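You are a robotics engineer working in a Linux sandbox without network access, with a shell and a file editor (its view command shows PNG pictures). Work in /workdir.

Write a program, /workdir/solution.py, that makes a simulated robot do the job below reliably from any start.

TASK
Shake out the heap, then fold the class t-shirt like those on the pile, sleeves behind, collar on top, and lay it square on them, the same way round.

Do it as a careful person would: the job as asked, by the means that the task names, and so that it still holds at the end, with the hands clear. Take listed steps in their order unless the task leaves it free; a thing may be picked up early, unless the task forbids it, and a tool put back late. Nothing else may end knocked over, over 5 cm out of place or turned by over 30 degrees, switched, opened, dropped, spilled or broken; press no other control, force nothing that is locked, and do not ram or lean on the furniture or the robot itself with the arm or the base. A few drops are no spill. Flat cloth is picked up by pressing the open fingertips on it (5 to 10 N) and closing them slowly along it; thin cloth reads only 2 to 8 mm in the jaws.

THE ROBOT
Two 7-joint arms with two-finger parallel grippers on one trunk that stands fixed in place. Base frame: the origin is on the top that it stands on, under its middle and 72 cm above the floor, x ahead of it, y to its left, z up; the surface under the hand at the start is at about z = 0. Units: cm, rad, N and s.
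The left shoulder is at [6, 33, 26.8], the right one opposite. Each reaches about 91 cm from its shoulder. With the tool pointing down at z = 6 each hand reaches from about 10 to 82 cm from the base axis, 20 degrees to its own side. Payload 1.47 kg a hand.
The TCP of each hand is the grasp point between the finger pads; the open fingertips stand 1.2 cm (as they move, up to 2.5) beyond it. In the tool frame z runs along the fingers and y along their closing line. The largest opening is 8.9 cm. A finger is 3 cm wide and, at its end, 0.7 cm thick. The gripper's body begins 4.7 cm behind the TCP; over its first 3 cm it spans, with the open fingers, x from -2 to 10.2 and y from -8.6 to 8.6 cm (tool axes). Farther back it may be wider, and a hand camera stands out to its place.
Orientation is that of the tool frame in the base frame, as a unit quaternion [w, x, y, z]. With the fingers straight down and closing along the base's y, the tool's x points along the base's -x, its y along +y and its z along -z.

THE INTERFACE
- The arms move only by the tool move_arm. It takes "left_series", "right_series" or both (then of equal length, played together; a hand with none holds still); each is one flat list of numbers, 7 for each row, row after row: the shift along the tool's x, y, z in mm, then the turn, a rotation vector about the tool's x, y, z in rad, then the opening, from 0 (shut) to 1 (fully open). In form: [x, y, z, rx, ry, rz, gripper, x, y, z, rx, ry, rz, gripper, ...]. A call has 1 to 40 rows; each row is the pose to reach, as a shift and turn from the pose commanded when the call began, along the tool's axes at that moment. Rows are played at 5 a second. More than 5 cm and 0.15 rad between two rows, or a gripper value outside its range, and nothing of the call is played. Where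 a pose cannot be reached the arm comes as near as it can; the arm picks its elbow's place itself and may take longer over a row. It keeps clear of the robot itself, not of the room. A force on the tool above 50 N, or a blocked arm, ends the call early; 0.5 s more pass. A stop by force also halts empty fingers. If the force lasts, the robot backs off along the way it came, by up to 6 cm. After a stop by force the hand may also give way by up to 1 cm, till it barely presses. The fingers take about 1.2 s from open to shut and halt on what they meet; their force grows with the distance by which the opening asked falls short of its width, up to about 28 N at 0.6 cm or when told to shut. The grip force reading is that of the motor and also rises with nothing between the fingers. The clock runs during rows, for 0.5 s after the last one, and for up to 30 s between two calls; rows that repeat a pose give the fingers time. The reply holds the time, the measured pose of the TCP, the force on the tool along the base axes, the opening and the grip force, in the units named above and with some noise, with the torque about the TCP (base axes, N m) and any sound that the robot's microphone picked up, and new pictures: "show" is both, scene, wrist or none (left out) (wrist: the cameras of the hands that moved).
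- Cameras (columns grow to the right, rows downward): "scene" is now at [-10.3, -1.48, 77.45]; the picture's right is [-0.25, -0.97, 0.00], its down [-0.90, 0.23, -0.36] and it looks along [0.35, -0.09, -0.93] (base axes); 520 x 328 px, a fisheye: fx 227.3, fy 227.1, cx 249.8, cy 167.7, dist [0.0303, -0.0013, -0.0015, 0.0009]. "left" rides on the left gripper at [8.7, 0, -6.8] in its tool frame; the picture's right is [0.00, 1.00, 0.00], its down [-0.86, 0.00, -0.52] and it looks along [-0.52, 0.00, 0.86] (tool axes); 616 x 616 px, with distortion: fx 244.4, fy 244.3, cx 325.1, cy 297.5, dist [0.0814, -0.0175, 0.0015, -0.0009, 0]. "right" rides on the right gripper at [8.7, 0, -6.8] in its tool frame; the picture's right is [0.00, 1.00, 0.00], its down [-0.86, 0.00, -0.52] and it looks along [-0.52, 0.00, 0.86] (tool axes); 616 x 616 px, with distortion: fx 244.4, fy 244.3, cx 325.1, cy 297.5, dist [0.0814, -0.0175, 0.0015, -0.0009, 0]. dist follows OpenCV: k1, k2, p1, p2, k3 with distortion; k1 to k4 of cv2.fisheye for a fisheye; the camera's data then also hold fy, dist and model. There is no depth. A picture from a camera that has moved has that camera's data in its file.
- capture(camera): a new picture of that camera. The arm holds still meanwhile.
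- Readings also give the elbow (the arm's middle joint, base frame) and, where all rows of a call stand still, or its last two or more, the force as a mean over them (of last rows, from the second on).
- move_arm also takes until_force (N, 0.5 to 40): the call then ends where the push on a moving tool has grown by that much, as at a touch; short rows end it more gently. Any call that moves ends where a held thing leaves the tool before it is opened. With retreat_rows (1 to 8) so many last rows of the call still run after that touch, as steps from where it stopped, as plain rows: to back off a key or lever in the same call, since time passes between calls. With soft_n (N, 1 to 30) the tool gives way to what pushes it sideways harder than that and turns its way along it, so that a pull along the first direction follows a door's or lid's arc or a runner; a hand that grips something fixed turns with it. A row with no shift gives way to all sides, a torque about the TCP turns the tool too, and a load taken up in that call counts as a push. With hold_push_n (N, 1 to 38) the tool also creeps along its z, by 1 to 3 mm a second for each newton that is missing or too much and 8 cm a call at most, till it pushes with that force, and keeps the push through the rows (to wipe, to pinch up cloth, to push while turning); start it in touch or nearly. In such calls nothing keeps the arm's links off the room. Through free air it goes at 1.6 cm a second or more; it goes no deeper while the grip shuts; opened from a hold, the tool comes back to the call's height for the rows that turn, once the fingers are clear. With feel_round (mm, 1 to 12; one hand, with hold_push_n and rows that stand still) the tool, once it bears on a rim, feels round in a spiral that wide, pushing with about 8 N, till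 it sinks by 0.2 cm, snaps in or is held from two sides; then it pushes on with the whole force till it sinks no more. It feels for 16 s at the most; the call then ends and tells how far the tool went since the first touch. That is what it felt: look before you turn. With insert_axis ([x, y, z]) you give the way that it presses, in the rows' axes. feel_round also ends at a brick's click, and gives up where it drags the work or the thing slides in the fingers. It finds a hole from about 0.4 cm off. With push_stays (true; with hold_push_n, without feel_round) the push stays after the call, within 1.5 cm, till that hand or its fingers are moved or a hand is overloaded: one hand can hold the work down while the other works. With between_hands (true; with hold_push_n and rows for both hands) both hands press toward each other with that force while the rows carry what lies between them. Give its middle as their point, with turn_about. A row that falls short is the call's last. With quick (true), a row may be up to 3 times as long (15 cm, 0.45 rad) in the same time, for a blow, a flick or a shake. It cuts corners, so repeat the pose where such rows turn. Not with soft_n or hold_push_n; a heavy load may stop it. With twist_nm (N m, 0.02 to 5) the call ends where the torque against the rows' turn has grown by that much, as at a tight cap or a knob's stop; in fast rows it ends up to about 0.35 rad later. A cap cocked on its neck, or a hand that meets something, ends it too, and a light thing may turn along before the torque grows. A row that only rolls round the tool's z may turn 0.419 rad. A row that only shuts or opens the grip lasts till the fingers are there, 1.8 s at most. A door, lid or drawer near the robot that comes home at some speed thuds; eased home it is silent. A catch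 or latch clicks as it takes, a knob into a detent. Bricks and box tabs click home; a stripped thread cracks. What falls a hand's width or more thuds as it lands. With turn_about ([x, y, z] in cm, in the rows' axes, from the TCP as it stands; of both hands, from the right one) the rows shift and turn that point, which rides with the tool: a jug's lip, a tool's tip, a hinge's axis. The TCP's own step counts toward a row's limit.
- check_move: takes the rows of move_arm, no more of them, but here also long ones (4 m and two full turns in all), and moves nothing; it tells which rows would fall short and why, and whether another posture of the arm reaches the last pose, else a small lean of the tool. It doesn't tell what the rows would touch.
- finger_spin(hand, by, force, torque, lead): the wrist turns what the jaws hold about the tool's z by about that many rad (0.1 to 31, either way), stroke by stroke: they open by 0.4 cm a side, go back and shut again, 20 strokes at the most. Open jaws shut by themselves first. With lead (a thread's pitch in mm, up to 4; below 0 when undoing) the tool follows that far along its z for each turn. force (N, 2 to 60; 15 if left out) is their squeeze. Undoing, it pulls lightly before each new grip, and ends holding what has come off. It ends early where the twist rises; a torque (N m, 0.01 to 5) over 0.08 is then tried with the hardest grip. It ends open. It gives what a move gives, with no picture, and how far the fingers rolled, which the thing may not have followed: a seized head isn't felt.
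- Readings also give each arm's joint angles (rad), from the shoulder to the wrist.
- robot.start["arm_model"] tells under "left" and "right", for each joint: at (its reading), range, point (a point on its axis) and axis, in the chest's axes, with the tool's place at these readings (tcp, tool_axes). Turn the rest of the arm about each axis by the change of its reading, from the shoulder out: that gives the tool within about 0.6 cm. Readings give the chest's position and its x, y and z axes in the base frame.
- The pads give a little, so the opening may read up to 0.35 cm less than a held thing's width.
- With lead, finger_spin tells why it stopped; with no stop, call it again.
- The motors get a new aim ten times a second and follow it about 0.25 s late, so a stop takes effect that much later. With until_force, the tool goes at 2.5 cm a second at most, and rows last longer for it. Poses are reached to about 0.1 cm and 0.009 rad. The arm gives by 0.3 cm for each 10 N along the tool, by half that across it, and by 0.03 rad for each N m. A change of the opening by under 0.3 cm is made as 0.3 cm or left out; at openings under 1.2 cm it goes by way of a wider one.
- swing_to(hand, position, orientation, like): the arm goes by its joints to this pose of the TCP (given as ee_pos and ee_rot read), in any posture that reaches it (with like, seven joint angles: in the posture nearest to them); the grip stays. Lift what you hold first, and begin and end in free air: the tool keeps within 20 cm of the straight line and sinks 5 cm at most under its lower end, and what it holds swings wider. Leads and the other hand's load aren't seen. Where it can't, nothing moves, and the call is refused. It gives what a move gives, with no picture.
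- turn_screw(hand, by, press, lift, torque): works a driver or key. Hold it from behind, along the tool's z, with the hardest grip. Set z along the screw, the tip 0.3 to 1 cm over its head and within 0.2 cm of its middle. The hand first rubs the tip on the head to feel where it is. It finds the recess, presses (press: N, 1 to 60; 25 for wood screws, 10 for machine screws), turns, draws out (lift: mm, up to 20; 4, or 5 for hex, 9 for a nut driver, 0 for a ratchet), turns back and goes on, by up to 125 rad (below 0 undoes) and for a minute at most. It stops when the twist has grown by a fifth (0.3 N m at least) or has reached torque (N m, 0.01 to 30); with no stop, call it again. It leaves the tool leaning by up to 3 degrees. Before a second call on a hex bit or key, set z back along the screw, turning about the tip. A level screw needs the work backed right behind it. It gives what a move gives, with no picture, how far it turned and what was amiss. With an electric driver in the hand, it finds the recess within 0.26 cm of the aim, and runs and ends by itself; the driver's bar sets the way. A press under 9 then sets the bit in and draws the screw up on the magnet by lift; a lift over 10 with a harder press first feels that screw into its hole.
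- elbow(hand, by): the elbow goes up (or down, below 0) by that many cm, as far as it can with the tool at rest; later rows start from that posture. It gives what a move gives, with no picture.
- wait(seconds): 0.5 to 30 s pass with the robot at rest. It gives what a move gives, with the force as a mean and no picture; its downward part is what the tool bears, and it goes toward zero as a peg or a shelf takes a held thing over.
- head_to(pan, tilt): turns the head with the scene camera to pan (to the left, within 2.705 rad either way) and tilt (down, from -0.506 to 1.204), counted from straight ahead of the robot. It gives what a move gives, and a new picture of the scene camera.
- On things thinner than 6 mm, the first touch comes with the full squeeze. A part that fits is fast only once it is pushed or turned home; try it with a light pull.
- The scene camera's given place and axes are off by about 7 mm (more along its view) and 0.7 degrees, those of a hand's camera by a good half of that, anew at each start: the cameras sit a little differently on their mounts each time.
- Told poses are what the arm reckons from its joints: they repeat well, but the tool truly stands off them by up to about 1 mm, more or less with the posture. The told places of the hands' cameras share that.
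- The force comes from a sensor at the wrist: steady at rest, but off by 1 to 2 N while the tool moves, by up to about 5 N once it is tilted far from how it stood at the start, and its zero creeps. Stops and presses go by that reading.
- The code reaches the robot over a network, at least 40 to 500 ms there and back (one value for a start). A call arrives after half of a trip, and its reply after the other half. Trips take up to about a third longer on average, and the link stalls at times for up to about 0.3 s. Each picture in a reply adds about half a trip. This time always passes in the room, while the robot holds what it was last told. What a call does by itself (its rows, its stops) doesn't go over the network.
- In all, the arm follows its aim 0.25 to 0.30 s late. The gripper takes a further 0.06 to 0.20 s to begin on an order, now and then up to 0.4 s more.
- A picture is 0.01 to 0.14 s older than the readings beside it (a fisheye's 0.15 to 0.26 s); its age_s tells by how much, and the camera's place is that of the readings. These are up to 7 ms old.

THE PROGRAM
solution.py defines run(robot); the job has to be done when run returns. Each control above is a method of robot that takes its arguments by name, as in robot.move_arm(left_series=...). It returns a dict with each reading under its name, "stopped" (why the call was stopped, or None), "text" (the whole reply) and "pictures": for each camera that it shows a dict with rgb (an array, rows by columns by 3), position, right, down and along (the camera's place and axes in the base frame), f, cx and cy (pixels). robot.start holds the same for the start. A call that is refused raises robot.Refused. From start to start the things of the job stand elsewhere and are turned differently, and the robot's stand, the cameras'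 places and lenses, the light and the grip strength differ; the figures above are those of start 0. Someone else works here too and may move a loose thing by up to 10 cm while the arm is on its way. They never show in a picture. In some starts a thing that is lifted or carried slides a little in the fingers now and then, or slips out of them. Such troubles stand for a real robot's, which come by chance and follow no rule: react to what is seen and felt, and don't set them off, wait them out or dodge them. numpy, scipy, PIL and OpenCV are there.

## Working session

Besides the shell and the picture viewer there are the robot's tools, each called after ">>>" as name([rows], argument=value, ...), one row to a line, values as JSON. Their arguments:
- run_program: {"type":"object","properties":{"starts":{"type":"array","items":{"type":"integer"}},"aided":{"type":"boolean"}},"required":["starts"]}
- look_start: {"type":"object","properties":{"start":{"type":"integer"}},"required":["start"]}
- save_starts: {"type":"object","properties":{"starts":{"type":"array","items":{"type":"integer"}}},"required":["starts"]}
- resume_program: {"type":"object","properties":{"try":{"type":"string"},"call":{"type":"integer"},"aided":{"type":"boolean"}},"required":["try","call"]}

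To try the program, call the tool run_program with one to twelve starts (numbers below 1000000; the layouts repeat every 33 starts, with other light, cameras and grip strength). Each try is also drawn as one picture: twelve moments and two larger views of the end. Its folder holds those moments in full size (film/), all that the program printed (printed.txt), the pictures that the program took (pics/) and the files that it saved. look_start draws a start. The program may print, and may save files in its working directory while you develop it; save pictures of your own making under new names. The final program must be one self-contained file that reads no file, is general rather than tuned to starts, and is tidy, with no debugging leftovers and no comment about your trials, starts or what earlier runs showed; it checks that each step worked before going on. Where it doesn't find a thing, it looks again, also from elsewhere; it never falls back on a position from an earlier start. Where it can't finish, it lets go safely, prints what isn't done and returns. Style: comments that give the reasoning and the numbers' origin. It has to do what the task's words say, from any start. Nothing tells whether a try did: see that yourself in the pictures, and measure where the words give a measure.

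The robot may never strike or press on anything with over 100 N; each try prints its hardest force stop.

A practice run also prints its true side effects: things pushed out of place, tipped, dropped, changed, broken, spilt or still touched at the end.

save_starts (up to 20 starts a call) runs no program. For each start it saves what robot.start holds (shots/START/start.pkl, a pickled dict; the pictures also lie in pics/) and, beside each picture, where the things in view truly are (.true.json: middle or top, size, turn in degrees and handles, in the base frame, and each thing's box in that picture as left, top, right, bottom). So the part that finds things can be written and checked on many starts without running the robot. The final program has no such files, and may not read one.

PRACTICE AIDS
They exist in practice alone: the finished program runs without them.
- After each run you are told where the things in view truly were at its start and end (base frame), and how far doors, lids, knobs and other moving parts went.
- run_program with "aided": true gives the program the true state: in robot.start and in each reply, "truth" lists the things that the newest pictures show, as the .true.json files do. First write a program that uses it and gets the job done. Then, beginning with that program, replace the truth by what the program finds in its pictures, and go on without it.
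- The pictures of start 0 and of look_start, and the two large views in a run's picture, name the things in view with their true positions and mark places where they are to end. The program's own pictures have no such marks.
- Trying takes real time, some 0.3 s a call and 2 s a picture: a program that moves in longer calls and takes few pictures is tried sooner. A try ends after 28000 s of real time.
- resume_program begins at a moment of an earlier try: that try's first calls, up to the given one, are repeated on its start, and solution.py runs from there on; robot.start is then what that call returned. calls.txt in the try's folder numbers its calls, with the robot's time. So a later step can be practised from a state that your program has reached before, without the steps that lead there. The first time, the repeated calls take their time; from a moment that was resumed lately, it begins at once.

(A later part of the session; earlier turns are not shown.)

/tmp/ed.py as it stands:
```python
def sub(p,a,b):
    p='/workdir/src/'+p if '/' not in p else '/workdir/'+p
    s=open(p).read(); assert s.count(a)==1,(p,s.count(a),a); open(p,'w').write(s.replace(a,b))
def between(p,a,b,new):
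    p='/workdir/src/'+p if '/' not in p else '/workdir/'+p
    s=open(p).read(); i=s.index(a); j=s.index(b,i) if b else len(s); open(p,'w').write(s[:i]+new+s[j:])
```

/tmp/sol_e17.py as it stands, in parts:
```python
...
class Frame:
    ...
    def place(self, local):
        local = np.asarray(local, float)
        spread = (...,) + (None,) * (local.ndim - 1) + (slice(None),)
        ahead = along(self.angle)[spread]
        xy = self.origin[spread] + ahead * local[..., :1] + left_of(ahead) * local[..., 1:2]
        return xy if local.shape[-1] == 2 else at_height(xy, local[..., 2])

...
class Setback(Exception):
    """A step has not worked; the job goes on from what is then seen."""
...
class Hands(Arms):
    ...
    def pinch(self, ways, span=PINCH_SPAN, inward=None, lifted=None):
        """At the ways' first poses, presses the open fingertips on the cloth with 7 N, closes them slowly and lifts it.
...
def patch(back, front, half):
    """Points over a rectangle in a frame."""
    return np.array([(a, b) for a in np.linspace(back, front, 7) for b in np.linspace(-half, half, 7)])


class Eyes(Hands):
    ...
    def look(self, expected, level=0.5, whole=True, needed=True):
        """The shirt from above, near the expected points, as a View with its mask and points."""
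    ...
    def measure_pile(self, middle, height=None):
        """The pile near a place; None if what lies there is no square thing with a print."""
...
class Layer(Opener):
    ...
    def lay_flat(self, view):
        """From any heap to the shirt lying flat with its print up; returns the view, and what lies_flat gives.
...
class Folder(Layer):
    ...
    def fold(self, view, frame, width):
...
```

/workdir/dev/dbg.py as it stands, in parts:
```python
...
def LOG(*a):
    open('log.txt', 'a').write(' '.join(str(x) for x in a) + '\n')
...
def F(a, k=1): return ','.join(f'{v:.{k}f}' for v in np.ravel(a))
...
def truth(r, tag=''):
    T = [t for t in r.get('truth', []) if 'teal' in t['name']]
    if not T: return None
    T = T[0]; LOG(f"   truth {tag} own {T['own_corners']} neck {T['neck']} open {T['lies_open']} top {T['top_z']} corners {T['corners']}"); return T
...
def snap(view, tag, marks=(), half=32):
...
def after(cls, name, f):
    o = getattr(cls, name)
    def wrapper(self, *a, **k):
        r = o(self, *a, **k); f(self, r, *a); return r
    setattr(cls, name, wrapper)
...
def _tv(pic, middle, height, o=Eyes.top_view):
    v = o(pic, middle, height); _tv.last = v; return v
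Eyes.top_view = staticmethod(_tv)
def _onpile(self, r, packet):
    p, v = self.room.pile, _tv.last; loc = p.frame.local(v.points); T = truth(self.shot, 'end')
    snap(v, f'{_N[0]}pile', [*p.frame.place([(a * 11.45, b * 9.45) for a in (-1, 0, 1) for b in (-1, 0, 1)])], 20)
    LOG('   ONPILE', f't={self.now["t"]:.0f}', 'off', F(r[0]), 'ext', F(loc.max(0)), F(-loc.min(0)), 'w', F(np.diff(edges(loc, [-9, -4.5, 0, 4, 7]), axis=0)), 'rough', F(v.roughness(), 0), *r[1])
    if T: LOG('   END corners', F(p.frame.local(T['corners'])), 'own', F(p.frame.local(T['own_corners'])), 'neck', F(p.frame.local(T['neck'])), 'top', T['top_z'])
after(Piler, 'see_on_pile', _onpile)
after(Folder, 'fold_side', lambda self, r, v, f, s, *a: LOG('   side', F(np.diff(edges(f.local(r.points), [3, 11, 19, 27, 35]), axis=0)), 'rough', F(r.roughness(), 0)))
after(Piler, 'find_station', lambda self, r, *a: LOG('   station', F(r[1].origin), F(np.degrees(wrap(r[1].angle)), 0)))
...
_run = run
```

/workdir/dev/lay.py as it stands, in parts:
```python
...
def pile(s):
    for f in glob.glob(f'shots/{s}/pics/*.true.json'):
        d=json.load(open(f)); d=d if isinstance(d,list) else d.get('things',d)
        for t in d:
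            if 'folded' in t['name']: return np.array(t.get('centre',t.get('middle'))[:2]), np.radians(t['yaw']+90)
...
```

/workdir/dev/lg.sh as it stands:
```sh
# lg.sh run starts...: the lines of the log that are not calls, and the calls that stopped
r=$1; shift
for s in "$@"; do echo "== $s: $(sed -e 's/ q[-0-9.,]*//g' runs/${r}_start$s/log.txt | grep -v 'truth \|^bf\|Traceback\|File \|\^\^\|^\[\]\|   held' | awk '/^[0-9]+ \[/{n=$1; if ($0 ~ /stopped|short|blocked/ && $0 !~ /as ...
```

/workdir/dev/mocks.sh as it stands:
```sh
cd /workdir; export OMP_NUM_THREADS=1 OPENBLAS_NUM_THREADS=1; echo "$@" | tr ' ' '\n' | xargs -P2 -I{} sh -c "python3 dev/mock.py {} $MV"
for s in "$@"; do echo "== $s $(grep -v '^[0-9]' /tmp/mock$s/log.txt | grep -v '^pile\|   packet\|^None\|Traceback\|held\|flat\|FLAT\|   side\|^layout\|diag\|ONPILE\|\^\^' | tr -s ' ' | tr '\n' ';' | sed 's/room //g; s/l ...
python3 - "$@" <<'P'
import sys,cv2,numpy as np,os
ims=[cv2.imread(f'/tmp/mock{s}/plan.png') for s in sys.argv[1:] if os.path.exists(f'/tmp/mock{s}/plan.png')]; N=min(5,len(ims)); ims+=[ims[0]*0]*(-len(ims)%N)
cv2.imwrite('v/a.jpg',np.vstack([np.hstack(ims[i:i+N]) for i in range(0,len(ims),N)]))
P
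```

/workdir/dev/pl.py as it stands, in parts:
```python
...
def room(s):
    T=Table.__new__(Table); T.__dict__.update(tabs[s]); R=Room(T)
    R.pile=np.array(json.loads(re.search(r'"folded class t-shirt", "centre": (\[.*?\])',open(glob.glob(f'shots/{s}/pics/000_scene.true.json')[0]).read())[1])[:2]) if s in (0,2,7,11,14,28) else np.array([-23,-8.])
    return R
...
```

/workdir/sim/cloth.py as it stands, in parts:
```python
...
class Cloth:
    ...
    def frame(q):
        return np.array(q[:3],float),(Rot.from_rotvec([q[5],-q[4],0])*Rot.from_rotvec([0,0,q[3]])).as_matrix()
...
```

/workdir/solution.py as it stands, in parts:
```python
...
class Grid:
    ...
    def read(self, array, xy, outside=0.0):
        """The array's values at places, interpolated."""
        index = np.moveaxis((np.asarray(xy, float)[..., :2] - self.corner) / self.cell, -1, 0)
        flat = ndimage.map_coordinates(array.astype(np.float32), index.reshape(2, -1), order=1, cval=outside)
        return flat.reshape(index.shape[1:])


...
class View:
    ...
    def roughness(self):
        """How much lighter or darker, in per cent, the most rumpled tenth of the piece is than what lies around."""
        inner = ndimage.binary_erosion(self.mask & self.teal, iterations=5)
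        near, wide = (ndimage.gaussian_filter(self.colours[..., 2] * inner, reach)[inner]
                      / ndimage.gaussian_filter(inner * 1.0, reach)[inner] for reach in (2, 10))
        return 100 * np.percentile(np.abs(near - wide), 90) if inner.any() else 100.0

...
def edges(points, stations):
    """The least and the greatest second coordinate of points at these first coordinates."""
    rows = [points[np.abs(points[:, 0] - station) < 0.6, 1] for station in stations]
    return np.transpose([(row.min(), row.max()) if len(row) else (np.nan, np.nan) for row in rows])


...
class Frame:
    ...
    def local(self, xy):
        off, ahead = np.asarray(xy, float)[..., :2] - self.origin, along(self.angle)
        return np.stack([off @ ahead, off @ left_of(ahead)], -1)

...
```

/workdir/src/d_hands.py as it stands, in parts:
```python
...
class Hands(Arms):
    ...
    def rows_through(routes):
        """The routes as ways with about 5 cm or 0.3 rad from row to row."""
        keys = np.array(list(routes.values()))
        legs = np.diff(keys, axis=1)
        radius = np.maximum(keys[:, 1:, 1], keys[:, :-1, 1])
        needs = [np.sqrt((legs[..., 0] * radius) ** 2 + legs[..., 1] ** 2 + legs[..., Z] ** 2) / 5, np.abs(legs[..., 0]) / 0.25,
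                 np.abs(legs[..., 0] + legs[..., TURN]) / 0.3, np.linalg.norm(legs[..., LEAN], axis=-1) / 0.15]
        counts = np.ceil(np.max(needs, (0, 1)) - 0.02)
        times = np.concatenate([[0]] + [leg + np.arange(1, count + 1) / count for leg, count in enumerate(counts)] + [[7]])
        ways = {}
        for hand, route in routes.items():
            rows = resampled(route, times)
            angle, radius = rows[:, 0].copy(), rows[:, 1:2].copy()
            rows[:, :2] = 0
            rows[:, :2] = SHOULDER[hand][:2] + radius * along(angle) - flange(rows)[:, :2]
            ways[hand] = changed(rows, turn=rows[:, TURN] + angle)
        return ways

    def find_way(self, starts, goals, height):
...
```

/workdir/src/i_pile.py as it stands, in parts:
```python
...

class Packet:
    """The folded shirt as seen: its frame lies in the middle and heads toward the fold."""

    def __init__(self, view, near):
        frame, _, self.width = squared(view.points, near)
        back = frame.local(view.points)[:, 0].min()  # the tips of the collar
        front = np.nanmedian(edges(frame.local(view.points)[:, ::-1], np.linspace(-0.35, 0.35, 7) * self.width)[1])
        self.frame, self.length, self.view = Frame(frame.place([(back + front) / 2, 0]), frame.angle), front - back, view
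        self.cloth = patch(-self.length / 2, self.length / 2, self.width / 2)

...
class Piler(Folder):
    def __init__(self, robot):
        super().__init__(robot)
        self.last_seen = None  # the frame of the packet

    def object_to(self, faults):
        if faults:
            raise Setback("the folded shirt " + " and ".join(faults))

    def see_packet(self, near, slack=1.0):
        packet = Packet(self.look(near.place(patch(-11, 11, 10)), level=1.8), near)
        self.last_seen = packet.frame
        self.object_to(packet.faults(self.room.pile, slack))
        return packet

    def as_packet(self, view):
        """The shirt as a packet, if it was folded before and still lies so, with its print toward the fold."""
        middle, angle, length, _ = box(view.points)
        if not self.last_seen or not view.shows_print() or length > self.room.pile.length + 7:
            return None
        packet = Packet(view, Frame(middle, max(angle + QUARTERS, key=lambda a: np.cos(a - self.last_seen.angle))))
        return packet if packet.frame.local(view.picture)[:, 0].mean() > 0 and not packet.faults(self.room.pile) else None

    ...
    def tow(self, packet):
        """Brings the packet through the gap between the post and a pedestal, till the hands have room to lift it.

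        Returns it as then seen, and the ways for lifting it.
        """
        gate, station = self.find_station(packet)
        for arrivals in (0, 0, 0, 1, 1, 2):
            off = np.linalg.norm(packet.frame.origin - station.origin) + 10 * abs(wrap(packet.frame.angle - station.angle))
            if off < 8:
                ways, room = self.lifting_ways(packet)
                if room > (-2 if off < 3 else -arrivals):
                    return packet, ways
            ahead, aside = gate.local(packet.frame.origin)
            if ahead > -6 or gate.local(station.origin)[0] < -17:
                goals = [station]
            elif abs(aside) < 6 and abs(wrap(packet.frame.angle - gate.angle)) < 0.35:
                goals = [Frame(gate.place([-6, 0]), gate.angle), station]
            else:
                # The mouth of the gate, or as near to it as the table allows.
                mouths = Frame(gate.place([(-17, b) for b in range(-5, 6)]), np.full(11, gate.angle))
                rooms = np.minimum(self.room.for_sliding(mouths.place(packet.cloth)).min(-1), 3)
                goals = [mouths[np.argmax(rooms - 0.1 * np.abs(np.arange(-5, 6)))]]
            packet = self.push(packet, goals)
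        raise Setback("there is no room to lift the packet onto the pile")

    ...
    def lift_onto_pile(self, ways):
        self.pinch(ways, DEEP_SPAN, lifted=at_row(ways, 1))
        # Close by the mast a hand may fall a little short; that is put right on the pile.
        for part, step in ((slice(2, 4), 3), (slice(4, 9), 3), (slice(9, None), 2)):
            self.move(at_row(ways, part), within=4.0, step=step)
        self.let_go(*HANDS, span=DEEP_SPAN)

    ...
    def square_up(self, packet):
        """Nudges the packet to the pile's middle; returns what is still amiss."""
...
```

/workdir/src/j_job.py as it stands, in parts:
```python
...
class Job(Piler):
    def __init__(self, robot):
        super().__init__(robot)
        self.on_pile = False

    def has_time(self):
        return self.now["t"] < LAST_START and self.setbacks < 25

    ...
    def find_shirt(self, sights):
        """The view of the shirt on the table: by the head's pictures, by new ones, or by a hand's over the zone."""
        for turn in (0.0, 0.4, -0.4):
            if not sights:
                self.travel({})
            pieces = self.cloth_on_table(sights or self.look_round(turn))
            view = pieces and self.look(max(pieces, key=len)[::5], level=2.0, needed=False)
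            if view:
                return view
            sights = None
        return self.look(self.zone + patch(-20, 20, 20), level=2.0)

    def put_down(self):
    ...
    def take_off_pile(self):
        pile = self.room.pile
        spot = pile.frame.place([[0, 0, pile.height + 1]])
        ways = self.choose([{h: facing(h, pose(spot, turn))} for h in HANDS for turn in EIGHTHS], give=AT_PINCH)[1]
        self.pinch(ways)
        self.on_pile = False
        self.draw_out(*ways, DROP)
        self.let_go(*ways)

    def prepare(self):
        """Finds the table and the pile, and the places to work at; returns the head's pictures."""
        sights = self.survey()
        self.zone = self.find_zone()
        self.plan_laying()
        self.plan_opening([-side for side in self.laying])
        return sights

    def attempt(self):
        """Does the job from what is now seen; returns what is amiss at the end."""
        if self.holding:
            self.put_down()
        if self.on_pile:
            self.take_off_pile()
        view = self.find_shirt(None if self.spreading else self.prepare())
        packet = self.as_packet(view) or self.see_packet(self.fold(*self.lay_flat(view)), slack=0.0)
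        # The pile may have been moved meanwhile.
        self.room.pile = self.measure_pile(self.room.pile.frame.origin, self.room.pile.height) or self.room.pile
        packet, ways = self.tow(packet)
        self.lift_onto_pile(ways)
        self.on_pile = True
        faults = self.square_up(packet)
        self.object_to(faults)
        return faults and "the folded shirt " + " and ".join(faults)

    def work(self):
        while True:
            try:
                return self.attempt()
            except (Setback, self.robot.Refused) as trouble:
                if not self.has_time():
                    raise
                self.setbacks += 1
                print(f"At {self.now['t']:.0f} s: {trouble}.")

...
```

```bash
cd /workdir; bash dev/lg.sh 030 150 157 137 154 133 145 | sed 's/@[0-9]* packet [^;]*;//g' | cut -c1-2200; grep -h 'lift_onto_pile\|set_elbow\|elbow' runs/030_start150/log.txt | tail -22 | cut -c1-220
```

```text
== 150: @ layout None;@9 pile;@24 pile -19.9,-10.7 -46.1 21.6,17.9,5.9;@24 final L-1: 34,20 -108 L1: 20,-22 51 S1: 23,-13 51 S-1: 43,6 -153;33 [149 t=84.3 c=21] pinch<tuck_under stopped in row 5 (right hand): the held thing left the tool; the commanded pose is now the measured one ;@39 station -3.6,13.6 168;@40 station -3.6,13.6 168;@43 elbow left -0.9 [18.93, 55.5, 41.41] want z 41.7;@54 room lifting_ways lr 49 0.2 lean0 0.08;@57 elbow left 0.9 [-0.2, 60.42, 36.8] want z 36.7;@60 elbow right 0.9 [0.59, -15.71, 50.41] want z 50.0;@61 elbow left 0.9 [2.1, 55.99, 45.29] want z 43.9;@61 elbow right 0.9 [-12.79, -20.28, 46.0] want z 47.6;@62 elbow left 0.9 [6.6, 56.22, 45.5] want z 43.9;@62 elbow right 0.9 [-19.1, -38.38, 41.81] want z 45.6;@63 elbow left 0.9 [10.4, 55.68, 45.6] want z 43.9;@63 elbow right 0.9 [-0.49, -56.7, 43.59] want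 z 44.4;@65 elbow left 0.9 [7.3, 58.4, 42.19] want z 41.7;@66 elbow right 0.9 [-17.42, -33.4, 45.21] want z 45.2;@68 elbow left 0.9 [10.08, 42.99, 54.6] want z 44.1;@69 elbow right 0.9 [-18.8, -30.79, 43.2] want z 43.1;@72 elbow left 0.9 [-1.11, 55.2, 45.28] want z 45.1;@72 elbow right 0.9 [-22.19, -32.7, 36.31] want z 41.6;@73 elbow left 0.9 [3.81, 59.41, 40.4] want z 42.3;@73 elbow right 0.9 [-17.7, -33.21, 44.8] want z 47.5;@74 elbow left 0.9 [-15.0, 33.3, 47.9] want z 46.6;@74 elbow right 0.9 [-8.6, -55.5, 39.6] want z 49.2;@79 DONE;
== 157: @ layout None;@10 pile;@21 elbow right 0.9 [-6.6, -48.31, 49.0] want z 49.3;@24 elbow right 0.9 [-10.91, -41.39, 49.8] want z 49.5;@28 pile -24.9,-8.0 -27.8 21.4,17.7,5.9;@28 final L1: 17,-22 45 L-1: 32,19 -111 S-1: 37,-16 138 S1: 18,-18 54;@32 room tuck_under lr 0 -0.1 lean0 0.12;40 [164 t=96.1 c=21] pinch<tuck_under stopped in row 6 (right hand): the held thing left the tool; the commanded pose is now the measured one ;@46 station -5.0,16.2 171;@47 station -5.0,16.2 171;@50 elbow left -0.9 [18.79, 55.3, 41.8] want z 41.9;@61 room lifting_ways lr 42 1.2 lean0 0.10;@64 elbow left 0.9 [-3.99, 57.4, 40.5] want z 40.3;@67 elbow right 0.9 [0.31, -15.92, 50.52] want z 50.1;@68 elbow left 0.9 [0.91, 56.91, 43.79] want z 43.3;@68 elbow right 0.9 [-13.5, -20.7, 45.69] want z 47.5;@69 elbow left 0.9 [6.0, 56.5, 44.99] want z 43.9;@69 elbow right 0.9 [-19.6, -36.22, 41.61] want z 45.8;@70 elbow left 0.9 [11.72, 54.79, 46.31] want z 44.6;@70 elbow right 0.9 [0.29, -58.3, 41.52] want z 43.9;@72 elbow left 0.9 [9.78, 58.4, 41.89] want z 41.3;@73 elbow right 0.9 [-17.31, -32.4, 45.29] want z 45.2;@75 elbow left 0.9 [10.2, 42.6, 54.69] want z 44.3;@75 elbow right 0.9 [-18.5, -29.31, 43.3] want z 42.6;@78 elbow left 0.9 [2.69, 54.79, 46.78] want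 z 44.4;@78 elbow right 0.9 [-19.01, -32.8, 43.01] want z 43.3;@80 elbow left 0.9 [1.99, 56.8, 44.31] want z 44.0;@80 elbow right 0.9 [-16.92, -34.7, 45.69] want z 47.7;@84 elbow left 0.9 [-12.39, 38.3, 49.62] want z 48.3;@84 elbow right 0.9 [-12.89, -48.9, 43.4] want z 49.9;@89 DONE;
== 137: @ layout None;@10 pile;@25 pile -19.7,-14.2 -73.4 21.1,17.5,5.8;@25 final L1: 20,-20 51 L-1: 34,20 -108 S1: 23,-13 51 S-1: 44,-8 150;@40 station -3.6,15.0 174;@41 station -3.6,15.0 174;@44 elbow left -0.9 [18.7, 55.5, 41.6] want z 41.6;@54 room lifting_ways lr 61 -0.9 lean0 0.22;@57 elbow left 0.9 [-6.29, 55.81, 41.4] want z 41.0;@60 elbow right 0.9 [0.3, -15.9, 50.48] want z 50.1;@61 elbow left 0.9 [-7.8, 55.99, 39.61] want z 42.2;@61 elbow right 0.9 [-14.6, -21.39, 44.88] want z 46.4;@62 elbow left 0.9 [-9.41, 56.7, 36.2] want z 42.2;@62 elbow right 0.9 [-19.0, -40.58, 41.01] want z 44.3;@63 elbow left 0.9 [-10.71, 57.11, 31.9] want z 42.2;@63 elbow right 0.9 [11.5, -57.1, 43.42] want z 42.2;64 [313 t=143.5 c=25] follow<travel right hand out of reach, approached as far as the arm can: row 7 (row 7: the arm would meet the robot's body; short by 1.2 cm and 0.0;@65 elbow left 0.9 [9.59, 58.71, 41.3] want z 40.8;@66 elbow right 0.9 [-13.8, -41.89, 47.21] want z 46.8;@68 elbow left 0.9 [10.41, 42.19, 54.79] want z 44.5;@69 elbow right 0.9 [-16.51, -32.21, 46.29] want z 42.9;@72 elbow left 0.9 [9.92, 49.28, 51.4] want z 45.3;@72 elbow right 0.9 [-21.79, -39.12, 35.5] want z 41.8;@73 elbow left 0.9 [16.11, 54.5, 44.8] want z 44.2;@73 elbow right 0.9 [-16.6, -36.8, 45.8] want z 47.8;@74 elbow left 0.9 [-19.49, 32.9, 42.08] want z 47.5;@74 elbow right 0.9 [-9.69, -54.5, 40.2] want z 50.0;@76 elbow left 0.9 [-13.9, 44.51, 45.69] want z 45.2;@80 DONE;
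== 154: @ layout None;@9 pile;@23 pile -21.8,-6.6 -64.8 21.1,17.3,5.9;@23 final L-1: 32,21 -108 L1: 19,-22 51 S-1: 42,6 -153 S1: 20,-13 51;@38 station -6.4,16.2 165;@39 station -5.0,16.2 171;@42 elbow left -0.9 [18.8, 55.3, 41.79] want z 41.9;@53 room lifting_ways lr 50 0.7 lean0 0.09;@56 elbow right 0.9 [0.21, -15.91, 50.5] want z 50.1;@57 elbow right 0.9 [-11.5, -21.01, 47.7] want z 49.0;@58 elbow right 0.9 [-16.61, -36.69, 45.81] want z 48.6;@59 elbow right 0.9 [8.3, -55.41, 46.3] want z 45.0;@61 elbow right 0.9 [-17.99, -32.51, 44.5] want z 45.1;@62 elbow right 0.9 [-18.3, -29.41, 43.59] want z 42.7;@64 elbow right 0.9 [-20.03, -33.5, 41.3] want z 43.1;@65 elbow right 0.9 [-16.8, -34.3, 45.9] want z 47.7;@66 elbow right 0.9 [-13.01, -47.19, 44.81] want z 50.1;@67 elbow right 0.9 [-21.51, -34.31, 37.99] want z 43.2;@68 elbow right 0.9 [-20.59, -31.2, 40.1] want z 44.6;@69 DONE;
== 133: @ layout None;@17 pile -26.1,-17.9 -47.7 21.5,17.7,5.9;@17 final L-1: 32,18 -114 L1: 16,-23 45 S1: 20,-17 51 S-1: 37,-15 141;@21 room tuck_under lr 0 -0.4 lean0 0.08;29 [165 t=86.5 c=21] pinch<tuck_under stopped in row 7 (right hand): the held thing left the tool; the commanded pose is now the measured one ;@35 station -3.6,15.0 174;@36 station -3.6,15.0 174;@39 elbow left -0.9 [18.79, 55.61, 41.41] want z 41.7;@50 room lifting_ways lr 54 0.1 lean0 0.10;@53 elbow left 0.9 [-6.2, 56.21, 40.91] want z 40.6;@56 elbow right 0.9 [0.49, -15.9, 50.52] want z 50.2;@57 elbow left 0.9 [-2.71, 55.9, 43.79] want z 43.9;@57 elbow right 0.9 [-13.0, -20.61, 45.99] want z 47.6;@58 elbow left 0.9 [2.09, 57.69, 43.0] want z 43.9;@58 elbow right 0.9 [-19.09, -38.49, 41.91] want z 45.7;@59 elbow left 0.9 [6.61, 58.51, 42.18] want z 43.9;@59 elbow right 0.9 [-2.1, -57.6, 41.49] want z 43.9;@60 elbow left 0.9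 [8.7, 60.01, 39.1] want z 42.9;@61 elbow right 0.9 [-17.71, -31.11, 44.7] want z 44.9;@63 elbow left 0.9 [11.5, 42.3, 54.49] want z 44.9;@63 elbow right 0.9 [-17.69, -28.79, 44.28] want z 43.1;@66 elbow left 0.9 [14.7, 45.58, 52.31] want z 44.4;@66 elbow right 0.9 [-19.69, -26.69, 40.51] want z 41.7;@68 elbow left 0.9 [14.82, 58.0, 40.3] want z 40.5;@68 elbow right 0.9 [-15.99, -30.3, 46.69] want z 47.5;@71 elbow left 0.9 [-17.81, 33.39, 44.69] want z 45.8;@71 elbow right 0.9 [-14.43, -49.5, 40.89] want z 49.5;@76 DONE;
== 145: @ layout None;@9 pile;@25 pile -21.4,-9.9 -31.0 20.9,17.3,5.9;@25 final L-1: 31,21 -108 L1: 19,-23 48 S-1: 43,-8 150 S1: 22,-13 51;@28 room tuck_under rl 1 0.2 lean0 0.22;@42 station -3.6,15.0 174;@43 station -3.6,15.0 174;@48 elbow left -0.9 [-19.6, 35.29, 41.8] want z 41.6;51 [256 t=123.2 c=22] slide<push left hand out of reach, approached as far as the arm can: row 4 (row 4: the arm would meet the robot's body; short by 0.6 cm and 0.0 rad;@58 room lifting_ways lr 54 0.2 lean0 0.12;@60 elbow left 0.9 [-3.6, 56.49, 42.4] want z 42.8;@63 elbow right 0.9 [0.4, -15.7, 50.4] want z 50.1;@65 elbow left 0.9 [2.3, 57.0, 44.01] want z 43.9;@65 elbow right 0.9 [-13.0, -20.62, 46.01] want z 47.6;@67 elbow left 0.9 [6.9, 57.31, 44.01] want z 43.9;@67 elbow right 0.9 [-19.11, -38.68, 41.79] want z 45.7;@69 elbow left 0.9 [10.41, 57.01, 43.8] want z 43.9;@69 elbow right 0.9 [-0.8, -58.11, 41.4] want z 43.6;@70 elbow left 0.9 [12.9, 55.82, 44.7] want z 43.0;@71 elbow right 0.9 [-17.5, -30.61, 44.89] want z 44.7;@73 elbow left 0.9 [12.01, 41.99, 54.5] want z 44.8;@73 elbow right 0.9 [-17.02, -28.3, 45.0] want z 43.1;@76 elbow left 0.9 [9.0, 50.49, 50.7] want z 45.2;@76 elbow right 0.9 [-19.49, -27.29, 41.09] want z 41.9;@77 elbow left 0.9 [17.49, 56.32, 41.31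] want z 41.2;@77 elbow right 0.9 [-16.02, -31.4, 46.79] want z 47.6;@80 elbow left 0.9 [-14.7, 37.29, 47.8] want z 47.5;@80 elbow right 0.9 [-11.59, -53.79, 38.69] want z 49.7;@85 DONE;
   elbow left 0.9 [7.3, 58.4, 42.19] want z 41.7
66 [245 t=149.9 c=26] set_elbow<set_elbows L -11.7,22.5,9.3,-4.5,0.1,0.0 w6.08 F0 q1.8,-1.1,0.9,2.9,0.8,1.3,-2.6 R -15.6,9.0,9.0,4.3,0.2,0.0 w5.84 F-0 q0.2,-0.9,1.7,2.1,0.7,1.1,-2.7  
   elbow right 0.9 [-17.42, -33.4, 45.21] want z 45.2
68 [248 t=153.0 c=26] set_elbow<set_elbows L -11.6,22.0,0.9,-4.5,0.0,0.0 w6.08 F0 q2.2,-0.5,0.5,3.1,0.5,0.6,-2.3 R -14.1,9.5,0.9,4.3,0.1,0.1 w5.84 F-0 q0.1,-0.8,1.9,2.2,1.0,0.9,-2.9  
   elbow left 0.9 [10.08, 42.99, 54.6] want z 44.1
69 [249 t=154.2 c=26] set_elbow<set_elbows L -11.6,22.0,0.9,-4.5,0.0,0.0 w6.08 F0 q2.2,-0.5,0.5,3.1,0.5,0.6,-2.3 R -14.1,9.6,0.9,4.3,0.1,0.1 w5.84 F-0 q0.1,-0.9,1.9,2.2,1.1,0.9,-3.0  
   elbow right 0.9 [-18.8, -30.79, 43.2] want z 43.1
70 [254 t=159.7 c=26] pinch<lift_onto_pile L -11.8,21.9,-0.3,-4.5,0.0,0.0 w0.0 F8 q2.2,-0.4,0.5,3.1,0.5,0.5,-2.3 R -14.3,9.8,-0.3,4.3,0.0,0.1 w0.0 F6 q0.1,-0.9,1.9,2.2,1.1,0.9,-3.0  
71 [256 t=161.3 c=26] pinch<lift_onto_pile L -11.4,22.2,3.8,-4.5,0.2,0.1 w0.0 F0 q2.1,-0.5,0.6,2.9,0.3,0.9,-2.2 R -13.8,9.4,3.8,4.2,0.5,0.0 w0.0 F-0 q0.2,-1.2,1.8,1.9,0.7,1.2,-2.5  
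72 [257 t=163.0 c=26] set_elbow<set_elbows L -11.4,22.2,3.7,-4.5,0.2,0.1 w0.0 F-0 q1.5,-0.9,1.2,2.8,0.9,1.2,-2.6 R -13.9,9.4,3.7,4.2,0.5,0.0 w0.0 F-0 q0.2,-1.2,1.8,1.9,0.7,1.2,-2.5  
   elbow left 0.9 [-1.11, 55.2, 45.28] want z 45.1
   elbow right 0.9 [-22.19, -32.7, 36.31] want z 41.6
73 [260 t=165.3 c=26] lift_onto_pile<run L -11.5,22.0,21.0,-4.5,0.0,0.0 w0.0 F-0 q1.6,-1.2,0.6,2.7,0.6,1.7,-2.6 R -14.0,9.6,21.0,4.4,0.4,0.0 w0.0 F-0 q0.2,-0.9,1.5,1.8,0.5,1.5,-2.7  
   elbow left 0.9 [3.81, 59.41, 40.4] want z 42.3
   elbow right 0.9 [-17.7, -33.21, 44.8] want z 47.5
74 [264 t=169.9 c=26] lift_onto_pile<run L -5.9,-15.9,29.6,-5.1,1.1,-0.4 w0.0 F-0 q0.3,-0.7,1.7,1.9,-0.4,1.2,-2.9 R -15.3,-24.8,29.6,3.9,0.4,-0.1 w0.0 F0 q1.1,-1.2,0.9,2.1,0.5,2.1,-2.2  
   elbow left 0.9 [-15.0, 33.3, 47.9] want z 46.6
   elbow right 0.9 [-8.6, -55.5, 39.6] want z 49.2
75 [270 t=174.8 c=26] lift_onto_pile<run L -20.6,-0.7,7.1,-5.1,0.2,-0.3 w0.0 F0 q0.6,-0.3,1.8,2.4,-0.1,0.7,-2.6 R -29.8,-9.4,7.0,3.9,0.3,-0.3 w0.0 F0 q0.5,-1.2,1.6,1.9,1.0,1.7,-2.1  
76 [271 t=176.0 c=26] set_elbow<set_elbows L -20.6,-0.7,7.1,-5.1,0.2,-0.3 w0.0 F-0 q0.6,-0.3,1.8,2.4,-0.2,0.7,-2.5 R -29.8,-9.4,7.0,3.9,0.3,-0.3 w0.0 F0 q0.5,-1.2,1.6,1.9,1.0,1.7,-2.1  
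77 [273 t=178.1 c=26] set_elbow<set_elbows L -20.6,-0.7,7.1,-5.1,0.2,-0.3 w0.0 F-0 q0.6,-0.3,1.8,2.4,-0.2,0.7,-2.5 R -29.8,-9.4,7.0,3.9,0.3,-0.2 w0.0 F0 q-0.1,-0.4,2.6,2.0,0.2,1.2,-1.6  
78 [274 t=179.7 c=26] let_go<lift_onto_pile L -22.5,1.5,14.6,-5.1,0.2,-0.3 w5.96 F-0 q1.2,-0.2,1.2,2.3,-0.1,0.9,-2.6 R -31.8,-7.4,14.5,3.9,0.3,-0.2 w5.96 F0 q-0.1,-0.4,2.6,1.7,0.2,1.4,-1.5  
```

```bash
cd /workdir; python3 - <<'P'
import sys; sys.path.insert(0,'/tmp')
from ed import *
sub('i_pile.py','''        self.last_seen = None  # the frame of the packet
''','''        self.last_seen = None  # the packet
''')
between('i_pile.py','        packet = Packet(self.look(near.place','    def as_packet','''        self.last_seen = Packet(self.look(near.place(patch(-12, 12, 10)), level=1.8), near)
        self.object_to(self.last_seen.faults(self.room.pile, slack))
        return self.last_seen

''')
sub('i_pile.py','np.cos(a - self.last_seen.angle)','np.cos(a - self.last_seen.frame.angle)')
sub('j_job.py','''        return self.look(self.zone + patch(-20, 20, 20), level=2.0)
''','''        view = self.look(self.zone + patch(-20, 20, 20), level=2.0, needed=False)
        if not view:
            self.on_pile = bool(self.last_seen)  # once folded, it may have left the hands over the pile
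            raise Setback("the shirt is not to be seen on the table")
        return view
''')
sub('j_job.py','''        self.pinch(ways)
        self.on_pile = False
''','''        self.on_pile = False
        self.pinch(ways)
''')
between('j_job.py','''        if self.on_pile:
''','    def work','''        if not self.on_pile:
            view = self.find_shirt(None if self.spreading else self.prepare())
            packet = self.as_packet(view) or self.see_packet(self.fold(*self.lay_flat(view)), slack=0.0)
            # The pile may have been moved meanwhile.
            self.room.pile = self.measure_pile(self.room.pile.frame.origin, self.room.pile.height) or self.room.pile
            self.lift_onto_pile(self.tow(packet))
            self.on_pile = True
        faults = self.square_up(self.last_seen)
        if faults and self.has_time():
            self.take_off_pile()
            Piler.object_to(self, faults)
        return faults and "the folded shirt " + " and ".join(faults)

''')
sub('i_pile.py','''        Returns it as then seen, and the ways for lifting it.
''','''        Returns the ways for lifting it.
''')
sub('i_pile.py','''                    return packet, ways
''','''                    return ways
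''')
P
grep -n "object_to\|as_packet\|last_seen" src/*.py
```

```text
src/i_pile.py:52:        self.last_seen = None  # the packet
src/i_pile.py:54:    def object_to(self, faults):
src/i_pile.py:59:        self.last_seen = Packet(self.look(near.place(patch(-12, 12, 10)), level=1.8), near)
src/i_pile.py:60:        self.object_to(self.last_seen.faults(self.room.pile, slack))
src/i_pile.py:61:        return self.last_seen
src/i_pile.py:63:    def as_packet(self, view):
src/i_pile.py:66:        if not self.last_seen or not view.shows_print() or length > self.room.pile.length + 7:
src/i_pile.py:68:        packet = Packet(view, Frame(middle, max(angle + QUARTERS, key=lambda a: np.cos(a - self.last_seen.frame.angle))))
src/j_job.py:16:    def object_to(self, faults):
src/j_job.py:19:            super().object_to(faults)
src/j_job.py:33:            self.on_pile = bool(self.last_seen)  # once folded, it may have left the hands over the pile
src/j_job.py:71:            packet = self.as_packet(view) or self.see_packet(self.fold(*self.lay_flat(view)), slack=0.0)
src/j_job.py:76:        faults = self.square_up(self.last_seen)
src/j_job.py:79:            Piler.object_to(self, faults)
```

```bash
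cd /workdir; python3 - <<'P'
import sys; sys.path.insert(0,'/tmp')
from ed import *
sub('i_pile.py','''            raise Setback("the folded shirt " + " and ".join(faults))
''','''            raise Setback(in_words(faults))
''')
sub('i_pile.py','''class Packet:
''','''def in_words(faults):
    return "the folded shirt " + " and ".join(faults)


class Packet:
''')
sub('j_job.py','''            Piler.object_to(self, faults)
        return faults and "the folded shirt " + " and ".join(faults)
''','''            raise Setback(in_words(faults))
        return faults and in_words(faults)
''')
s=open('/workdir/dev/dbg.py').read()
i=s.index('def _onpile'); j=s.index('    if T: LOG(\'   END')
s=s[:i]+'''def _onpile(self, r, packet):
    p, v = self.room.pile, _tv.last; loc = p.frame.local(v.points); T = truth(self.shot, 'end')
    pic = next(iter(self.shot['pictures'].values())); eye = p.frame.local(pic['position']); loc = eye + (loc - eye) * (1 + 0.06 * loc[:, :1] / (pic['position'][2] - p.height - 1.6))
    lo, hi = np.percentile(loc, [.5, 99.5], axis=0)
    snap(v, f'{_N[0]}pile', [*p.frame.place([(a * 11.45, b * 9.45) for a in (-1, 0, 1) for b in (-1, 0, 1)])], 20)
    LOG('   ONPILE', f't={self.now["t"]:.0f}', 'off', F(r[0]), 'ext', F(hi), F(-lo), 'LW', F(hi - lo), 'w', F(np.diff(edges(loc, [-9, -4.5, 0, 4, 7]), axis=0)), 'rough', F(v.roughness(), 0), *r[1])
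'''+s[j:]
open('/workdir/dev/dbg.py','w').write(s)
open('/workdir/dev/e19.py','w').write('''
_sq = Piler.square_up
def _forced(self, packet):
    faults = _sq(self, packet); LOG('   RESULT', f't={self.now["t"]:.0f}', faults)
    if not faults and self.now['t'] < 480 and not hasattr(self, 'forced'):
        self.forced = True; return ['is to be redone']
    return faults
Piler.square_up = _forced
after(Layer, 'lies_flat', lambda j, r, *a: r and LIMIT.__setitem__(0, 7000))

@guarded
def run(robot):
    LIMIT[0] = 5800
    _run(robot)
''')
P
cat src/*.py dev/dbg.py dev/e19.py > solution.py; sed -i "s/^Job.has_time=.*/Job.has_time=lambda j:j.now['t']<int(VAR.get('T',100))/" dev/mock.py; MV="T=400" W=1200 bash dev/mocks.sh 3 14; tail -5 /tmp/mock3/log.txt | cut -c1-200
```

```text
== 3 bf 1: -0.3 -1: -0.2;bf 1: 1.8 -1: 0.7;final L-1: 32,-21 108 L1: 19,-22 51 S1: 22,-14 48 S-1: 43,-8 150; sleeves -1; hem [1]; station -3.6,13.6 168; T3 lr 63 -0.7 0.15; RESULT t=315 ["is not of the pile's size"];SAYS At 341 s: the folded shirt is not of the pile's size.; hem [-1]; t lr 0 -0.0 0.07; station -3.6,13.6 168; T3 lr 62 -1.1 0.20; RESULT t=599 ["is not of the pile's size"];SAYS Not done: the folded shirt is not of the pile's size.; 275 t=601.1 c=40]
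== 14 bf 1: 1.0 -1: -0.2;bf 1: 3.2 -1: 3.2;final L1: -55,16 -12 L-1: -18,1 153 S1: -49,19 -6 S-1: -20,6 144; sleeves 1; hem [-1]; station 9.2,11.9 -12; T3 lr 17 0.9 0.08; RESULT t=303 ["is not of the pile's size"];SAYS At 331 s: the folded shirt is not of the pile's size.; hem [-1]; station 9.2,11.9 -12; T3 lr 17 0.9 0.08; RESULT t=567 ["is not of the pile's size"];SAYS Not done: the folded shirt is not of the pile's size.; 254 t=572.4 c=44]
273 [40 t=598.7 c=40] follow<travel L -16.6,25.0,43.0,-2.8,-0.0,-0.0 w3.0 F0 q2.8,0.0,0.0,0.0,0.0,0.0,0.0 R -17.9,-14.2,26.0,3.9,-0.0,0.0 w3.0 F0 q2.5,0.0,0.0,0.0,0.0,0.0,-1.5  
   ONPILE t=599 off 0.4,-0.2 ext 10.5,8.1 9.8,8.7 LW 20.2,16.8 w 16.6,16.8,16.9,17.0,17.1 rough 0 is not of the pile's size
   RESULT t=599 ["is not of the pile's size"]
SAYS Not done: the folded shirt is not of the pile's size.
275 [40 t=601.1 c=40] follow<travel L -16.6,25.0,43.0,-2.8,-0.0,-0.0 w3.0 F0 q2.8,0.0,0.0,0.0,0.0,0.0,0.0 R -16.6,-25.0,43.0,2.8,-0.0,0.0 w3.0 F0 q2.8,0.0,0.0,0.0,0.0,0.0,0.0  
```

```bash
cd /workdir; mkdir -p old/src031; cp src/*.py old/src031/; cat src/*.py dev/dbg.py dev/e19.py > solution.py
```

```text
(no output)
```

>>> run_program(starts=[168,174,177,179,181,184,185,189,191,192,194,197], aided=true)

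```text
start 168: the program ran to its end; ended at 513 s after 204 calls; force stops 0; side effects: none; picture: runs/031_start168/film.png
truly, at the start (base frame, cm): teal class t-shirt middle [29.6, 9.5, 3.2], its own corners (two of the hem, then the upper outer ends) [[23.9, 15.0, 0.1], [29.4, 10.2, 0.1], [25.7, -0.9, 0.1], [31.5, 18.7, 0.1]], the middle of its top edge [33.6, 1.8, 0.5], 21% lying open
truly, at the end (base frame, cm): teal class t-shirt middle [-18.3, -15.1, 7.4], its own corners (two of the hem, then the upper outer ends) [[-9.6, -15.4, 2.8], [-23.5, -22.0, 7.4], [-16.6, -21.7, 6.3], [-11.4, -20.7, 6.3]], the middle of its top edge [-14.3, -27.7, 4.8], 32% lying open; folded class t-shirt middle [-20.0, -16.3, 5.2], turned -160.0 degrees; folded class t-shirt middle [-19.9, -16.0, 3.1], turned -159.0 degrees

start 174: the program ran to its end; ended at 1248 s after 590 calls; force stops 1, the hardest at 50 N; side effects: class tee is still touched; picture: runs/031_start174/film.png
truly, at the start (base frame, cm): teal class t-shirt middle [16.9, 7.4, 3.2], its own corners (two of the hem, then the upper outer ends) [[10.5, 12.1, 0.1], [16.6, 8.1, 0.1], [14.4, -3.4, 0.1], [17.5, 16.8, 0.1]], the middle of its top edge [21.9, 0.3, 0.5], 21% lying open
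truly, at the end (base frame, cm): teal class t-shirt middle [36.1, -7.0, 23.5], its own corners (two of the hem, then the upper outer ends) [[38.4, -15.0, 25.7], [34.7, -8.5, 48.6], [30.1, -6.7, 16.1], [41.1, 2.1, 2.6]], the middle of its top edge [29.4, -13.3, 8.5], 13% lying open

start 177: the program ran to its end; ended at 685 s after 304 calls; force stops 0; side effects: none; picture: runs/031_start177/film.png
truly, at the start (base frame, cm): teal class t-shirt middle [17.4, 10.4, 3.2], its own corners (two of the hem, then the upper outer ends) [[11.7, 15.9, 0.1], [17.2, 11.1, 0.1], [13.4, 0.1, 0.1], [19.4, 19.6, 0.1]], the middle of its top edge [21.3, 2.6, 0.5], 21% lying open
truly, at the end (base frame, cm): teal class t-shirt middle [-20.9, -9.7, 7.7], its own corners (two of the hem, then the upper outer ends) [[-15.4, -11.9, 7.6], [-16.0, -13.9, 7.2], [-16.5, -13.5, 7.8], [-16.2, -7.8, 9.4]], the middle of its top edge [-8.6, -12.2, 6.4], 28% lying open; folded class t-shirt middle [-19.3, -10.6, 5.2], turned -105.0 degrees; folded class t-shirt middle [-19.6, -10.9, 3.1], turned -104.0 degrees

start 179: the program ran to its end; ended at 429 s after 198 calls; force stops 0; side effects: class tee is still touched; picture: runs/031_start179/film.png
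truly, at the start (base frame, cm): teal class t-shirt middle [41.9, -47.0, 3.2], its own corners (two of the hem, then the upper outer ends) [[48.0, -42.0, 0.1], [42.6, -46.9, 0.1], [32.1, -41.9, 0.1], [50.9, -50.0, 0.1]], the middle of its top edge [33.8, -50.1, 0.5], 21% lying open; folded class t-shirt middle [30.4, -9.6, 5.2], turned 134.0 degrees; folded class t-shirt middle [30.2, -9.7, 3.1], turned 135.0 degrees; folded class t-shirt middle [29.7, -9.6, 1.0], turned 133.0 degrees
truly, at the end (base frame, cm): teal class t-shirt middle [-32.5, 19.0, 0.6], its own corners (two of the hem, then the upper outer ends) [[-50.2, 37.3, 0.2], [-57.5, 10.0, 0.5], [-27.2, 15.1, 0.7], [-18.2, 30.7, 0.1]], the middle of its top edge [-14.0, 12.1, 0.2], 84% lying open
truly, parts that move: flags drawer slides from 0 (shut) to 220 (open) mm: 0 at the start, 0 to 0 on the way, 0 at the end; candles drawer slides from 0 (shut) to 220 (open) mm: 0 at the start, 0 to 0 on the way, 0 at the end

start 181: the program ran to its end; ended at 969 s after 424 calls; force stops 0; side effects: none; picture: runs/031_start181/film.png
truly, at the start (base frame, cm): teal class t-shirt middle [21.3, 21.5, 3.2], its own corners (two of the hem, then the upper outer ends) [[16.6, 27.9, 0.1], [21.2, 22.2, 0.1], [15.7, 12.0, 0.1], [24.8, 30.3, 0.1]], the middle of its top edge [24.0, 13.2, 0.5], 21% lying open
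truly, at the end (base frame, cm): teal class t-shirt middle [-23.3, -5.9, 8.0], its own corners (two of the hem, then the upper outer ends) [[-18.2, -8.9, 6.8], [-21.8, -12.6, 7.1], [-21.0, -10.4, 7.1], [-18.6, -10.0, 7.1]], the middle of its top edge [-14.4, -14.8, 6.2], 28% lying open; folded class t-shirt middle [-23.7, -7.3, 5.2], turned -138.0 degrees

start 184: the program ran to its end; ended at 601 s after 263 calls; force stops 0; side effects: none; picture: runs/031_start184/film.png
truly, at the start (base frame, cm): teal class t-shirt middle [22.6, 14.6, 3.2], its own corners (two of the hem, then the upper outer ends) [[15.8, 18.6, 0.1], [22.2, 15.2, 0.1], [21.2, 3.6, 0.1], [22.3, 24.0, 0.1]], the middle of its top edge [28.3, 8.0, 0.5], 21% lying open
truly, at the end (base frame, cm): teal class t-shirt middle [-27.9, -7.5, 8.1], its own corners (two of the hem, then the upper outer ends) [[-19.8, -11.2, 7.0], [-27.4, -12.2, 6.6], [-29.5, -14.0, 6.3], [-26.8, -10.7, 8.3]], the middle of its top edge [-22.6, -18.5, 6.4], 27% lying open; folded class t-shirt middle [-27.5, -9.4, 5.2], turned -158.0 degrees

start 185: the program ran to its end; ended at 1293 s after 570 calls; force stops 0; side effects: none; picture: runs/031_start185/film.png
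truly, at the start (base frame, cm): teal class t-shirt middle [22.9, 18.4, 3.2], its own corners (two of the hem, then the upper outer ends) [[16.9, 23.6, 0.1], [22.7, 19.2, 0.1], [19.7, 7.9, 0.1], [24.2, 27.8, 0.1]], the middle of its top edge [27.4, 11.0, 0.5], 21% lying open
truly, at the end (base frame, cm): teal class t-shirt middle [-22.7, -9.1, 7.8], its own corners (two of the hem, then the upper outer ends) [[-16.5, -12.3, 7.1], [-19.1, -14.9, 6.6], [-20.3, -16.1, 6.5], [-18.9, -10.5, 9.4]], the middle of its top edge [-13.7, -18.1, 7.6], 26% lying open; folded class t-shirt middle [-21.9, -10.3, 5.2], turned -137.0 degrees

start 189: the program ran to its end; ended at 1006 s after 432 calls; force stops 0; side effects: none; picture: runs/031_start189/film.png
truly, at the start (base frame, cm): teal class t-shirt middle [16.6, 9.1, 3.2], its own corners (two of the hem, then the upper outer ends) [[12.9, 16.1, 0.1], [16.6, 9.8, 0.1], [9.6, 0.5, 0.1], [21.4, 17.3, 0.1]], the middle of its top edge [18.0, 0.5, 0.5], 21% lying open
truly, at the end (base frame, cm): teal class t-shirt middle [-18.3, -11.0, 7.7], its own corners (two of the hem, then the upper outer ends) [[-9.8, -13.8, 6.6], [-19.2, -16.4, 7.5], [-18.8, -18.5, 6.3], [-11.3, -16.1, 7.0]], the middle of its top edge [-11.5, -21.3, 6.4], 30% lying open; folded class t-shirt middle [-18.7, -12.5, 5.2], turned -149.0 degrees; folded class t-shirt middle [-19.1, -12.9, 3.1], turned -148.0 degrees

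start 191: the program ran to its end; ended at 610 s after 264 calls; force stops 0; side effects: none; picture: runs/031_start191/film.png
truly, at the start (base frame, cm): teal class t-shirt middle [22.2, 17.9, 3.2], its own corners (two of the hem, then the upper outer ends) [[17.2, 24.1, 0.1], [22.1, 18.7, 0.1], [17.0, 8.1, 0.1], [25.3, 26.9, 0.1]], the middle of its top edge [25.2, 9.8, 0.5], 21% lying open
truly, at the end (base frame, cm): teal class t-shirt middle [-26.7, -1.7, 7.7], its own corners (two of the hem, then the upper outer ends) [[-19.0, 0.4, 6.4], [-24.3, -9.3, 6.6], [-22.3, -6.4, 6.4], [-22.2, -5.5, 8.1]], the middle of its top edge [-15.4, -6.3, 6.4], 31% lying open

start 192: the program ran to its end; ended at 714 s after 276 calls; force stops 0; side effects: none; picture: runs/031_start192/film.png
truly, at the start (base frame, cm): teal class t-shirt middle [21.0, 4.8, 3.2], its own corners (two of the hem, then the upper outer ends) [[14.4, 9.2, 0.1], [20.7, 5.5, 0.1], [19.1, -6.1, 0.1], [21.2, 14.3, 0.1]], the middle of its top edge [26.4, -2.0, 0.5], 21% lying open
truly, at the end (base frame, cm): teal class t-shirt middle [-24.3, -4.6, 7.7], its own corners (two of the hem, then the upper outer ends) [[-20.4, -4.4, 7.2], [-20.2, -9.6, 7.3], [-18.7, -4.6, 7.1], [-20.7, -7.4, 6.3]], the middle of its top edge [-12.6, -10.3, 6.4], 29% lying open; folded class t-shirt middle [-22.4, -6.2, 5.2], turned -116.0 degrees

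start 194: the program ran to its end; ended at 900 s after 398 calls; force stops 0; side effects: none; picture: runs/031_start194/film.png
truly, at the start (base frame, cm): teal class t-shirt middle [23.0, 6.1, 3.2], its own corners (two of the hem, then the upper outer ends) [[18.0, 12.3, 0.1], [22.9, 6.9, 0.1], [17.9, -3.7, 0.1], [26.0, 15.1, 0.1]], the middle of its top edge [26.1, -2.0, 0.5], 21% lying open
truly, at the end (base frame, cm): teal class t-shirt middle [-20.8, -7.3, 7.9], its own corners (two of the hem, then the upper outer ends) [[-15.5, -11.4, 7.1], [-17.7, -13.0, 6.8], [-19.3, -13.7, 7.2], [-15.5, -11.0, 9.2]], the middle of its top edge [-13.8, -17.0, 6.5], 26% lying open; folded class t-shirt middle [-20.4, -8.1, 5.2], turned -135.0 degrees

start 197: the program ran to its end; ended at 814 s after 362 calls; force stops 0; side effects: none; picture: runs/031_start197/film.png
truly, at the start (base frame, cm): teal class t-shirt middle [26.5, 10.6, 3.2], its own corners (two of the hem, then the upper outer ends) [[22.5, 17.4, 0.1], [26.5, 11.3, 0.1], [20.0, 1.6, 0.1], [30.8, 19.0, 0.1]], the middle of its top edge [28.3, 2.1, 0.5], 20% lying open
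truly, at the end (base frame, cm): teal class t-shirt middle [-22.5, -6.9, 7.8], its own corners (two of the hem, then the upper outer ends) [[-18.2, -8.5, 6.9], [-21.6, -15.1, 7.8], [-16.9, -8.9, 8.3], [-20.4, -10.4, 6.7]], the middle of its top edge [-11.0, -12.8, 6.1], 28% lying open; folded class t-shirt middle [-22.5, -9.0, 5.2], turned -124.0 degrees
```

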